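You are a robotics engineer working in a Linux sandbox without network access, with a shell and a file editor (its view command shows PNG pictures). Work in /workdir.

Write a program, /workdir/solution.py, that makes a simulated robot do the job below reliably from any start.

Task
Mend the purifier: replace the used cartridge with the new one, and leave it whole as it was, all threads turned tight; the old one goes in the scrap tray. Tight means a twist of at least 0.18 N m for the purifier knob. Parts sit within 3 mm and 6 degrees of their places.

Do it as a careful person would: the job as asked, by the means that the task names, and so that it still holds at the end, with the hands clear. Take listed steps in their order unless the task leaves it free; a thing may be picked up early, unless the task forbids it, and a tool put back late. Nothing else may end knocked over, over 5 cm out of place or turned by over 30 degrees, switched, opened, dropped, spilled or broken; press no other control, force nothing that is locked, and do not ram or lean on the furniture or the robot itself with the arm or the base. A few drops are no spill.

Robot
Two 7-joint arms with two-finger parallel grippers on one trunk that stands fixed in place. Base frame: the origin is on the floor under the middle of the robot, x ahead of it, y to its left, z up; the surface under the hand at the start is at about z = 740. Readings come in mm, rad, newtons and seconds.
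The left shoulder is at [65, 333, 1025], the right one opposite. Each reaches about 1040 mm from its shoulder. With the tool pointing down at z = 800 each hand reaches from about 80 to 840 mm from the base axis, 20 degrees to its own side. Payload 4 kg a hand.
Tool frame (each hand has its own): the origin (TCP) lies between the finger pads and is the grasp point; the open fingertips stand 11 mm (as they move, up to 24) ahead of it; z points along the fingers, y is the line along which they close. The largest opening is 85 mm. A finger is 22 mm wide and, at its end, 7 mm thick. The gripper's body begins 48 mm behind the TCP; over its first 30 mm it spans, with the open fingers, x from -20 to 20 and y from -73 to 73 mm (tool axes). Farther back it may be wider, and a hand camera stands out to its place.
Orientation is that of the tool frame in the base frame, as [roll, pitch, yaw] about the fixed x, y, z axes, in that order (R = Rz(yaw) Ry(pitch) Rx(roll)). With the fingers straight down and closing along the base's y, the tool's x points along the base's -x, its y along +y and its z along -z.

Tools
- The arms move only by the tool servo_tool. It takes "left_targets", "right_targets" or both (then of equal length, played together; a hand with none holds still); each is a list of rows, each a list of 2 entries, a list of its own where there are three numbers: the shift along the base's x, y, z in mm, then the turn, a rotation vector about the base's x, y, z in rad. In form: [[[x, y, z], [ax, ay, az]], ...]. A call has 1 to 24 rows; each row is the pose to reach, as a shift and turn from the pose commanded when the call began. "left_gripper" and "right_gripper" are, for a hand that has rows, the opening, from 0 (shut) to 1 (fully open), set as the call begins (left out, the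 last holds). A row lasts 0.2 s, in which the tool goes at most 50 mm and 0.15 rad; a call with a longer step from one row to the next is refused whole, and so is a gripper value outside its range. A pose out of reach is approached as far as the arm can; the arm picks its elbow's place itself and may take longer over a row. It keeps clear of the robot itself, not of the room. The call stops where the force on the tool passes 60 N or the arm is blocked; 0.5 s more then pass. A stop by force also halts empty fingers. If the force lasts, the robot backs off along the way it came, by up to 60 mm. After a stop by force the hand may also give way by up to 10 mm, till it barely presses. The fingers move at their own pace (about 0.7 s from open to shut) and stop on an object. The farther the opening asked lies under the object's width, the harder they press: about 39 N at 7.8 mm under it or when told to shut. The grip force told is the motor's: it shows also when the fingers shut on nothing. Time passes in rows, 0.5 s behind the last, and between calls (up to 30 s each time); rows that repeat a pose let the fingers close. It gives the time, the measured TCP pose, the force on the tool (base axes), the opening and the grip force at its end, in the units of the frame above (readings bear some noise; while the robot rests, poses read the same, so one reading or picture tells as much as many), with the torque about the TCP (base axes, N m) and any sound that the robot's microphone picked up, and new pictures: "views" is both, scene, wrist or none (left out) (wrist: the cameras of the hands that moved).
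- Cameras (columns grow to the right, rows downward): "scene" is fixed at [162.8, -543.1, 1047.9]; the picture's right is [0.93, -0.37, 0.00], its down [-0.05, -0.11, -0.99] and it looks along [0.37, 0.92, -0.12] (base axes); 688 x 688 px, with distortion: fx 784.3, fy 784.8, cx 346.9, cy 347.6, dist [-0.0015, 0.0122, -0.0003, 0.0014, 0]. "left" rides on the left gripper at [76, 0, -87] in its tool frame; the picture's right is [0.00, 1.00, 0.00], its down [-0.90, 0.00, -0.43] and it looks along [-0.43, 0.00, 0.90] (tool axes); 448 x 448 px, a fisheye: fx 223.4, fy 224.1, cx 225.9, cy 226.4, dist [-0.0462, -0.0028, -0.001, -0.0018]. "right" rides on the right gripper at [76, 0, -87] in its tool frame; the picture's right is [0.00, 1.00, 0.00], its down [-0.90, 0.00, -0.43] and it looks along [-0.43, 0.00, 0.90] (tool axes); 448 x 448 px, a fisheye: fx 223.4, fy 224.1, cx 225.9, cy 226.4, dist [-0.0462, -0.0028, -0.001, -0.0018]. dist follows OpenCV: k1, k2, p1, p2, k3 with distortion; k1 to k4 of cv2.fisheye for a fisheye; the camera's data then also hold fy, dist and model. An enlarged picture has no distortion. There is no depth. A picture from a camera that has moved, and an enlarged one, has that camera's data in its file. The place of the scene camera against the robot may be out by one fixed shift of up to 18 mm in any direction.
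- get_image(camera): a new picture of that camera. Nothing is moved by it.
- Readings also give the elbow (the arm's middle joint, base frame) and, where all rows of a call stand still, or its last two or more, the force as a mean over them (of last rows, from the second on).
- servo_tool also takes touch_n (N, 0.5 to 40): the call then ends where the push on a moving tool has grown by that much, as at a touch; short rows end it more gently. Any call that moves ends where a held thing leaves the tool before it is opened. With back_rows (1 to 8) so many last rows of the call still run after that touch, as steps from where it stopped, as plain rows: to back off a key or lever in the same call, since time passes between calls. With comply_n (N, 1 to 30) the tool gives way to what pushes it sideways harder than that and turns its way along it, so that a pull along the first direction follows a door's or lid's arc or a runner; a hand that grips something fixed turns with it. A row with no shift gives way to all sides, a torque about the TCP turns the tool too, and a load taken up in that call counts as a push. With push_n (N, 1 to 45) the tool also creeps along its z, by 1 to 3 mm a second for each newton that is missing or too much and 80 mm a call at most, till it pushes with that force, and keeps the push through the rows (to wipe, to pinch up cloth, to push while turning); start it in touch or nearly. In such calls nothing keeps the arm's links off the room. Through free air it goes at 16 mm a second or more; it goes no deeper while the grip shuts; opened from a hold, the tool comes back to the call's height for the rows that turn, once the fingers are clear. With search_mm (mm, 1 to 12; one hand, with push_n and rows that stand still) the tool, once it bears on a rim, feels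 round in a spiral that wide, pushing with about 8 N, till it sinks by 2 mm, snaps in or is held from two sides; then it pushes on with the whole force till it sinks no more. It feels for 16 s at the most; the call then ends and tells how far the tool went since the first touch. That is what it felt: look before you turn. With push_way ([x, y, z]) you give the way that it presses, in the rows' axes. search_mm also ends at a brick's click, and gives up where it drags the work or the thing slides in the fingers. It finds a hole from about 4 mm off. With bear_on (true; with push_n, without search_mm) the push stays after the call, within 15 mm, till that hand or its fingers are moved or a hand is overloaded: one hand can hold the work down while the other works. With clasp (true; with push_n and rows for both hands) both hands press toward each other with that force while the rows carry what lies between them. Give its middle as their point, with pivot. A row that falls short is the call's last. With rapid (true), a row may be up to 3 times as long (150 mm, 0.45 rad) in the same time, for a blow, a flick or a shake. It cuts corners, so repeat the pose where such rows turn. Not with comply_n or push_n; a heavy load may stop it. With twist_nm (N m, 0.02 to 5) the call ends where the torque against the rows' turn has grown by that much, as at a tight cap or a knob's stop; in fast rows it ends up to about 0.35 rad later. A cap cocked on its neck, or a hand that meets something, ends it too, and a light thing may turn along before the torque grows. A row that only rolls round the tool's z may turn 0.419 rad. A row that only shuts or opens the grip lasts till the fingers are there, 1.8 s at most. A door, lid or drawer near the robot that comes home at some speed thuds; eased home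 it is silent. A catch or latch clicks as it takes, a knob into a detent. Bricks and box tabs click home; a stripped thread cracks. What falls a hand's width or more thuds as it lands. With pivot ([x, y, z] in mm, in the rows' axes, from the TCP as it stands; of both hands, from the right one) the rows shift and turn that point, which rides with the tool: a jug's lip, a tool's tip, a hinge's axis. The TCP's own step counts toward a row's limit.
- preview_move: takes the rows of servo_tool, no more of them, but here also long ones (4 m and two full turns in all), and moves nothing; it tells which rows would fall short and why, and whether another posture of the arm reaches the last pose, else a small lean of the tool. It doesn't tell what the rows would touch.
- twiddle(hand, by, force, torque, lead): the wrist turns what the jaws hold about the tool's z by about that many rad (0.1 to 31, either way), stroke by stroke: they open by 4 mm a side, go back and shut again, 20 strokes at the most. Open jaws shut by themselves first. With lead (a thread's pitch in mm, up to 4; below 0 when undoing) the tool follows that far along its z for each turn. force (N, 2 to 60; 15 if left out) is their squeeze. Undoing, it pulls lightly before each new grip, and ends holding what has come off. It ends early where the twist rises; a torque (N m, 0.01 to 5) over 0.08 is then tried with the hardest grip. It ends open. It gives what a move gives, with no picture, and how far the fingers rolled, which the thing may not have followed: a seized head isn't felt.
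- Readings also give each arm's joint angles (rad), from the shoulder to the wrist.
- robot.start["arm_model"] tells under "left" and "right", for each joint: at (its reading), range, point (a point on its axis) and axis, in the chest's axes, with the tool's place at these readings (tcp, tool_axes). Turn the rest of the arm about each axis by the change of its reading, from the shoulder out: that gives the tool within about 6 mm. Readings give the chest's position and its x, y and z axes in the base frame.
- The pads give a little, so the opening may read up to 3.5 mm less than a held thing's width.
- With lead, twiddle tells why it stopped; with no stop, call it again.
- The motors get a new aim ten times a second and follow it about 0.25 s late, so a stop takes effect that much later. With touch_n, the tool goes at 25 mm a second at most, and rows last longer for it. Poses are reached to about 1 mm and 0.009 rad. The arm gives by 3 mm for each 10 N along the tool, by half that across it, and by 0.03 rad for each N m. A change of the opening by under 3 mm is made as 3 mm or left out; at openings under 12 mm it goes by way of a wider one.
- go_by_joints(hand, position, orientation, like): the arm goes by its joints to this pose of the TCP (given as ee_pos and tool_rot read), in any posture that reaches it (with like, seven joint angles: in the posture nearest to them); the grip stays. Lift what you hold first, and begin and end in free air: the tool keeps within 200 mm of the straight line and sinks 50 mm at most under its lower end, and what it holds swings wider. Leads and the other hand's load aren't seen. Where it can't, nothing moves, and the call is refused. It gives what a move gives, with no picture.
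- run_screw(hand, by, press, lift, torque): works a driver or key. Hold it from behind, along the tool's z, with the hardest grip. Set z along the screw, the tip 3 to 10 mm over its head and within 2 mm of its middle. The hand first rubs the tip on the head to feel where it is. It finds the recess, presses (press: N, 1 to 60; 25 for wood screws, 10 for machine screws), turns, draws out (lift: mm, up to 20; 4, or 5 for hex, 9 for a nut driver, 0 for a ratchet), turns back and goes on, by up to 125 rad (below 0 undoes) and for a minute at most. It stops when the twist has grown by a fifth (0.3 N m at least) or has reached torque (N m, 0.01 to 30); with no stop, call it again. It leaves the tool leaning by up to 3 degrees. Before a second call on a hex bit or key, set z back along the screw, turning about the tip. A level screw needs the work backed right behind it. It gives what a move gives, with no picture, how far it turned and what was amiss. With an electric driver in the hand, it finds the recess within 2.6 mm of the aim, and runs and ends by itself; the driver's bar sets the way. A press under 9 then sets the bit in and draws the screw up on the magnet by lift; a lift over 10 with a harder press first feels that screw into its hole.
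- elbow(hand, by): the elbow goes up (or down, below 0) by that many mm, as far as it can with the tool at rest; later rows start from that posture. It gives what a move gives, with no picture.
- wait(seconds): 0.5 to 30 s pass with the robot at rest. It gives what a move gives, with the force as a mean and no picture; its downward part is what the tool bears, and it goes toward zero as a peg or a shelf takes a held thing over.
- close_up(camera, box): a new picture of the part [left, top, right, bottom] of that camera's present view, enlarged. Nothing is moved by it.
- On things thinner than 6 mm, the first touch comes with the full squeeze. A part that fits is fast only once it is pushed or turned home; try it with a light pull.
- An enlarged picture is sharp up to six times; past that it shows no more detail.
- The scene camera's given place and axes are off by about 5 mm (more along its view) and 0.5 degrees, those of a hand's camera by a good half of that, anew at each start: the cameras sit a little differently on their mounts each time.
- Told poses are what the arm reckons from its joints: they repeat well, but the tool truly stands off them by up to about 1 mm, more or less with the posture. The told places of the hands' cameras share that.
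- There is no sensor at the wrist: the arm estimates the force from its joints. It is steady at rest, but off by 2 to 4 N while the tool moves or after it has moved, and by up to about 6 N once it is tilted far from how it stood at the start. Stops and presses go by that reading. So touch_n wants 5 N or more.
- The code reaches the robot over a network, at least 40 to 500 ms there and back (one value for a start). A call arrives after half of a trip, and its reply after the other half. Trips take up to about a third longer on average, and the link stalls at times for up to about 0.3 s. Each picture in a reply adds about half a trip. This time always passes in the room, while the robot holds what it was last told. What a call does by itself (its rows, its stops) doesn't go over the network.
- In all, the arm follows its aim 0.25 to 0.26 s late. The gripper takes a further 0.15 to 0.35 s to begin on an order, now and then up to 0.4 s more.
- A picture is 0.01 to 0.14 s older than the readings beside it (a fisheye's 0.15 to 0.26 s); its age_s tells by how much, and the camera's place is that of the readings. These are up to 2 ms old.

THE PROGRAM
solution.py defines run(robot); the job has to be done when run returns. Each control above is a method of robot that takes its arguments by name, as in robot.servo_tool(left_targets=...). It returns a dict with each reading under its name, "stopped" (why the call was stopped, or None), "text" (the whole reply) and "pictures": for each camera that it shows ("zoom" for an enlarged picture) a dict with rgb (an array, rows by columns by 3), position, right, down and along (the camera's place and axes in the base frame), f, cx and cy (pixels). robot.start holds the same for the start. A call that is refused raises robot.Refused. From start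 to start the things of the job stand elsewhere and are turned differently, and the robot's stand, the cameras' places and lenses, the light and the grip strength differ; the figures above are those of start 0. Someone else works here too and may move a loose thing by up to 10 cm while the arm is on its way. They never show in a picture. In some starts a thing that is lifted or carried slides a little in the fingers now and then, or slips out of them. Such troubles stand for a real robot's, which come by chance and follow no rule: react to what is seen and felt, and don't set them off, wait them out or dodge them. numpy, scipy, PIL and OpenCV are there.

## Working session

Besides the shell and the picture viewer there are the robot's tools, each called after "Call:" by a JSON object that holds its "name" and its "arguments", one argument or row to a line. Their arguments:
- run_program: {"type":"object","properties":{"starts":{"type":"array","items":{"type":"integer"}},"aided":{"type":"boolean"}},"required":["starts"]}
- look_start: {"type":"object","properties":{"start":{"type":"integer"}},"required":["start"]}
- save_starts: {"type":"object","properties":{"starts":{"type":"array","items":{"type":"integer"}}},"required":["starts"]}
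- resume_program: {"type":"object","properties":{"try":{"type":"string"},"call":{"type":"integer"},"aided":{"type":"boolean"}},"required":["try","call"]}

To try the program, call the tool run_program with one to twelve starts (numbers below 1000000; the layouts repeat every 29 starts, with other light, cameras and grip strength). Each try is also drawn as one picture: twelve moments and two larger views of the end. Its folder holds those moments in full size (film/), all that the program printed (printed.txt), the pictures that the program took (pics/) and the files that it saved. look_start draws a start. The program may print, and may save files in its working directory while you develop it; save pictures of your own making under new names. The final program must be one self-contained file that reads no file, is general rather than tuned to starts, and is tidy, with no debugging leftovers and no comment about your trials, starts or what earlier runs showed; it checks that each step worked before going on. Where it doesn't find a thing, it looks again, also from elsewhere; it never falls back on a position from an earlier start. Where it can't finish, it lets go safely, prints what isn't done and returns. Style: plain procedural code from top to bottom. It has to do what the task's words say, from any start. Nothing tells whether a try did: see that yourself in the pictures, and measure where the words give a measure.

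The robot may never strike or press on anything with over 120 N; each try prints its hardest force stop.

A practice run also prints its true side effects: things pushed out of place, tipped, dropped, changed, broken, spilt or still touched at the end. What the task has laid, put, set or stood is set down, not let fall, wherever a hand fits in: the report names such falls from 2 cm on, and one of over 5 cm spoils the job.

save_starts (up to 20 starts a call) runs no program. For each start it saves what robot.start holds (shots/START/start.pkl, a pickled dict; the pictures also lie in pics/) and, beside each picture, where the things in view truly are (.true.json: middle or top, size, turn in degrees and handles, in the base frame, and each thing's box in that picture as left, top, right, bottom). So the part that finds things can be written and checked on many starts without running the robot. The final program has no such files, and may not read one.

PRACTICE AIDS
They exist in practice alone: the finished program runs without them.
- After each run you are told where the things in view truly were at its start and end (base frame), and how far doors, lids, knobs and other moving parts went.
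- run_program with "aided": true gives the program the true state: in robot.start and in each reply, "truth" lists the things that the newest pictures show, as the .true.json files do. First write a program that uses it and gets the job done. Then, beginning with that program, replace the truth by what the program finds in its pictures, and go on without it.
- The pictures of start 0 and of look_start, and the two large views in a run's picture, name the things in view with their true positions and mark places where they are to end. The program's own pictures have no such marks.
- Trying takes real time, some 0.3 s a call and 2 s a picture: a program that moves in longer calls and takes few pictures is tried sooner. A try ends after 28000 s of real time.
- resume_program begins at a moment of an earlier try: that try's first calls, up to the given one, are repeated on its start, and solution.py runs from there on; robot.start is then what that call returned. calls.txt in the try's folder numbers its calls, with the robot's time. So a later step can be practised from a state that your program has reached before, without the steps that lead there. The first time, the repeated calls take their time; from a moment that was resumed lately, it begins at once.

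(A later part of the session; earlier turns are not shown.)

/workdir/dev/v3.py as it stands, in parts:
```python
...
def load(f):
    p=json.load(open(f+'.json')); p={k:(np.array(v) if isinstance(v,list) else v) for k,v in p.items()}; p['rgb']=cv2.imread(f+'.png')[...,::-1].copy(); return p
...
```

View /workdir/dev/a.png

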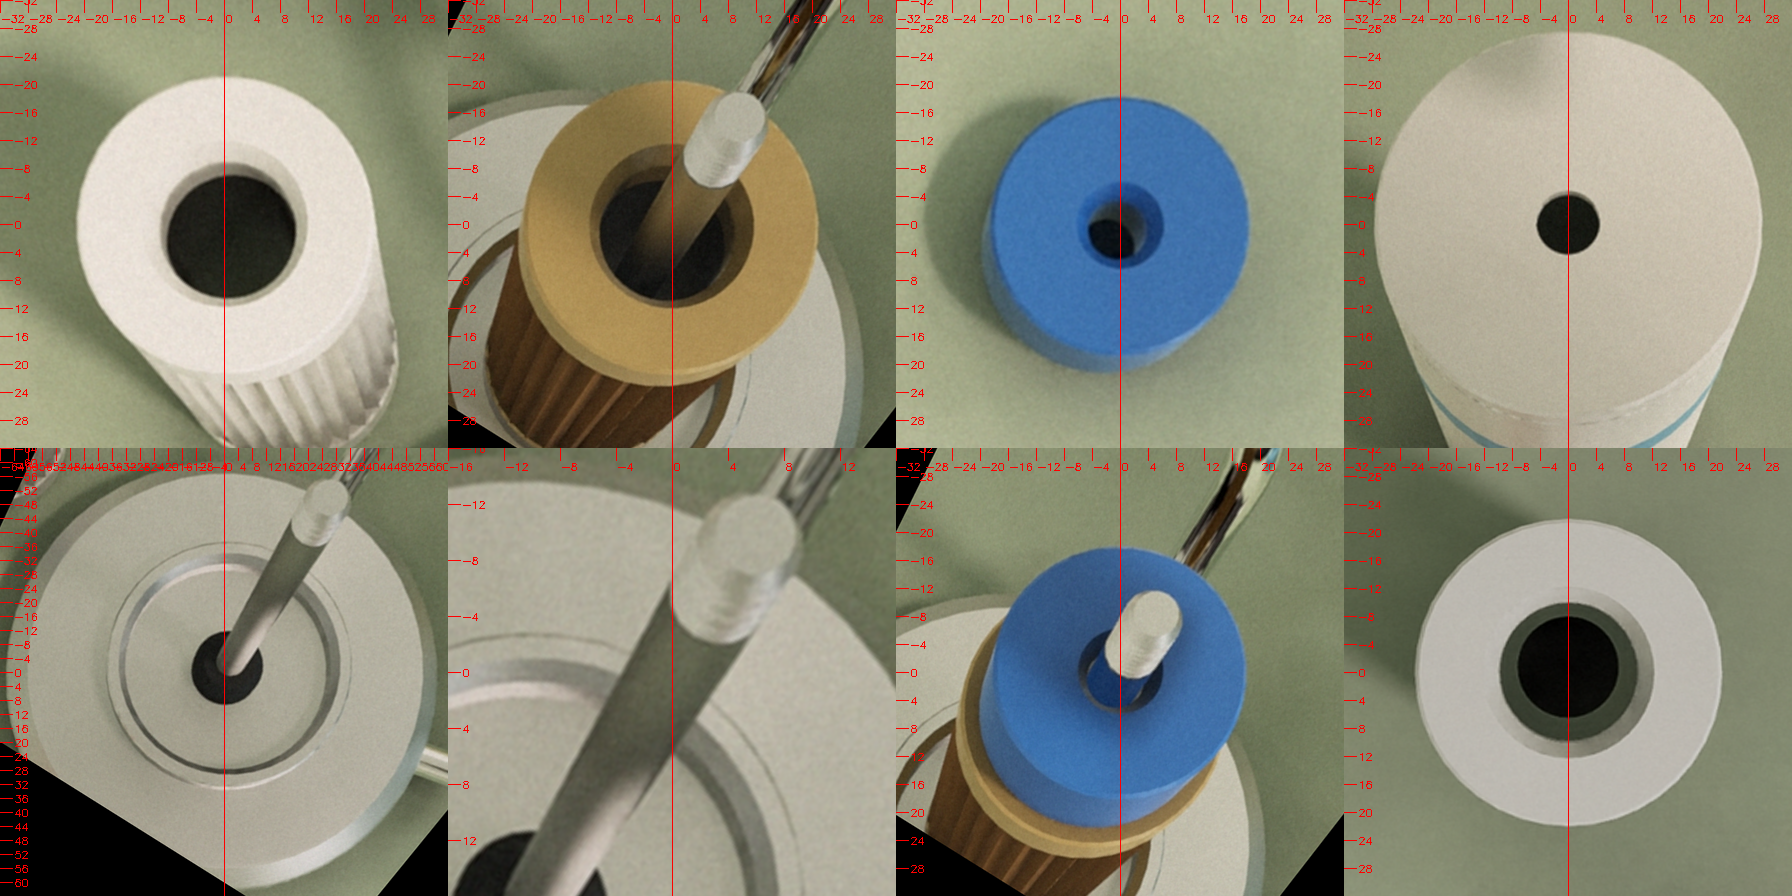

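```bash
cd /workdir; grep -v "^      " runs/008_start0/printed.txt | cut -c1-260 | grep -i -A1 -E "stop [^N]" | head -60; echo ----; grep -i -E "twid|roll|thread" runs/00[5679]_start0/printed.txt | cut -c1-420 | head -12; ls runs/008_start0
```

```text
touch t 319.6 pos [419.7, 179.6, 765.9] rot [-3.14, 0.0, 2.58] F [-0.2, 1.7, 2.0] T [-0.02, 0.01, -0.02] w 38.0 38.6 stop stopped in row 7 (left hand): the force on the tool changed by as much as was asked; the commanded pose now lies on the row's line, as far
     ["left joints allow a turn about the tool's z of: [6.283, -1.222]", "stopped in row 7 (left hand): the force on the tool changed by as much as was asked; the commanded pose now lies on the row's line, as far along as the tool got"]
--
touch t 344.5 pos [451.1, 372.0, 822.9] rot [-3.136, 0.0, -3.14] F [-1.4, 1.0, 2.2] T [-0.01, -0.12, 0.04] w 44.1 38.0 stop stopped in row 8 (left hand): the force on the tool changed by as much as was asked; the commanded pose now lies on the row's line, as f
     ["left joints allow a turn about the tool's z of: [6.283, -1.047]", "stopped in row 8 (left hand): the force on the tool changed by as much as was asked; the commanded pose now lies on the row's line, as far along as the tool got"]
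--
lifted t 363.8 pos [631.3, 217.8, 846.1] rot [3.134, -0.005, -2.661] F [-0.5, 1.9, -1.5] T [-0.1, -0.12, -0.01] w 0.0 31.4 stop stopped in row 3 (left hand): the held thing left the tool; the commanded pose is now the measured one
     ['left hand out of reach, approached as far as the arm can: row 2 (row 2: joint 7 at its end (1 is at the shoulder); short by 8.0 mm and 0.017 rad)', "left joints allow a turn about the tool's z of: [6.109, 0.0]", 'stopped in row 3 (left hand): the held t
--
touch t 371.5 pos [552.4, 150.2, 897.7] rot [3.14, 0.0, 2.585] F [0.5, 2.2, 1.7] T [-0.12, 0.21, 0.01] w 0.0 31.5 stop stopped in row 13 (left hand): the force on the tool changed by as much as was asked; the commanded pose now lies on the row's line, as far a
     ["left joints allow a turn about the tool's z of: [6.283, -1.047]", "stopped in row 13 (left hand): the force on the tool changed by as much as was asked; the commanded pose now lies on the row's line, as far along as the tool got"]
--
touch t 423.6 pos [555.5, 152.4, 859.9] rot [3.138, -0.004, 2.581] F [-0.6, 2.0, 1.3] T [0.04, -0.12, 0.13] w 57.8 37.9 stop stopped in row 2 (left hand): the force on the tool changed by as much as was asked; the commanded pose now lies on the row's line, as 
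     ["left joints allow a turn about the tool's z of: [6.283, -1.047]", "stopped in row 2 (left hand): the force on the tool changed by as much as was asked; the commanded pose now lies on the row's line, as far along as the tool got"]
--
touch t 448.7 pos [556.0, 153.0, 897.0] rot [-3.142, 0.003, 2.583] F [-0.1, 2.9, 0.5] T [-0.14, -0.17, 0.03] w 36.1 38.5 stop stopped in row 9 (left hand): the force on the tool changed by as much as was asked; the commanded pose now lies on the row's line, as
     ["left joints allow a turn about the tool's z of: [6.283, -1.047]", "stopped in row 9 (left hand): the force on the tool changed by as much as was asked; the commanded pose now lies on the row's line, as far along as the tool got"]
----
runs/005_start0/printed.txt:     ['fingers rolled: -6.283', 'strokes: 3']
runs/005_start0/printed.txt:     ['fingers rolled: -6.283', 'strokes: 3']
runs/005_start0/printed.txt:     ['fingers rolled: -6.283', 'strokes: 3']
runs/005_start0/printed.txt:     ['fingers rolled: -6.283', 'strokes: 3']
runs/005_start0/printed.txt:     ['fingers rolled: -6.283', 'strokes: 3']
runs/006_start0/printed.txt:     ['fingers rolled: -6.283', 'strokes: 3']
runs/006_start0/printed.txt: t 264.4 pos [555.1, 152.8, 902.3] rot [3.136, 0.007, -3.088] F [-0.6, 1.2, 1.5] T [0.04, -0.06, 0.07] w 36.5 38.5 stop it has come off its thread and is still held
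runs/006_start0/printed.txt:     ['fingers rolled: -4.189', 'strokes: 2', 'stopped: it has come off its thread and is still held']
runs/009_start0/printed.txt:twiddle 568.8 [555.3, 152.2, 892.7] F [-0.6, 0.7, 0.0] T [0.08, -0.03, 0.06] w 14.1 0.0 j7 2.923 ['fingers rolled: 17.279', 'strokes: 6']
calls.txt
film
film.png
pics
printed.txt
solution.py
```

```bash
cd /workdir; python3 dev/t1.py | grep -v "^ " ; cp dev/a.png dev/b.png; python3 - <<'E'
import pickle,glob,cv2,numpy as np
ims=[]
for d in sorted(glob.glob('runs/011_*')):
    D=pickle.load(open(d+'/data.pkl','rb')); ims.append(cv2.resize(D['survey'][0]['rgb'][...,::-1],(294,294),interpolation=cv2.INTER_AREA))
b=cv2.imread('dev/b.png'); a=np.hstack(ims); print(a.shape,b.shape)
cv2.imwrite('dev/a.png',np.vstack([a,b]))
E
```

```text
start11 foot [277.06 -72.42] 1.02/1.02 knob [0.93 1.43] 1.01/0.94 new  [-2.09 -2.2 ] 1.03/0.45 scra [-1.11 -2.15] 1.03/0.81 spout 3.0 t 1.6
start14 foot [359.92 222.82] 1.02/1.02 knob [3.09 3.17] 1.02/0.99 new  [-1.13 -1.34] 1.03/0.54 scra [ 0.99 -4.92] 1.04/0.88 spout 3.0 t 1.5
start16 foot [1.49 2.58] 1.02/1.00 knob [ 2.05 -0.43] 1.03/1.00 new  [-0.61 -3.86] 1.03/0.36 scra [-5.55 -3.02] 1.03/0.91 spout 1.0 t 1.5
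start2 foot [4.25 6.34] 1.03/0.98 knob [3.32 0.29] 1.03/1.00 new  [-2.19 -0.92] 1.04/0.47 scra [-2.6  -4.52] 1.04/0.78 spout 1.0 t 1.5
start27 foot [269.81 -37.24] 1.03/1.02 knob [5.04 2.56] 1.04/0.96 new  [5.94 2.  ] 1.03/0.69 scra [9.72 6.18] 1.04/0.93 spout 2.0 t 1.4
start6 foot [-0.72  5.63] 1.03/0.98 knob [0.9  6.48] 1.04/0.98 new  [-0.93  0.76] 1.04/0.49 scra [-0.19  2.33] 1.03/0.94 spout 5.0 t 1.5
(294, 1764, 3) (284, 1764, 3)
```

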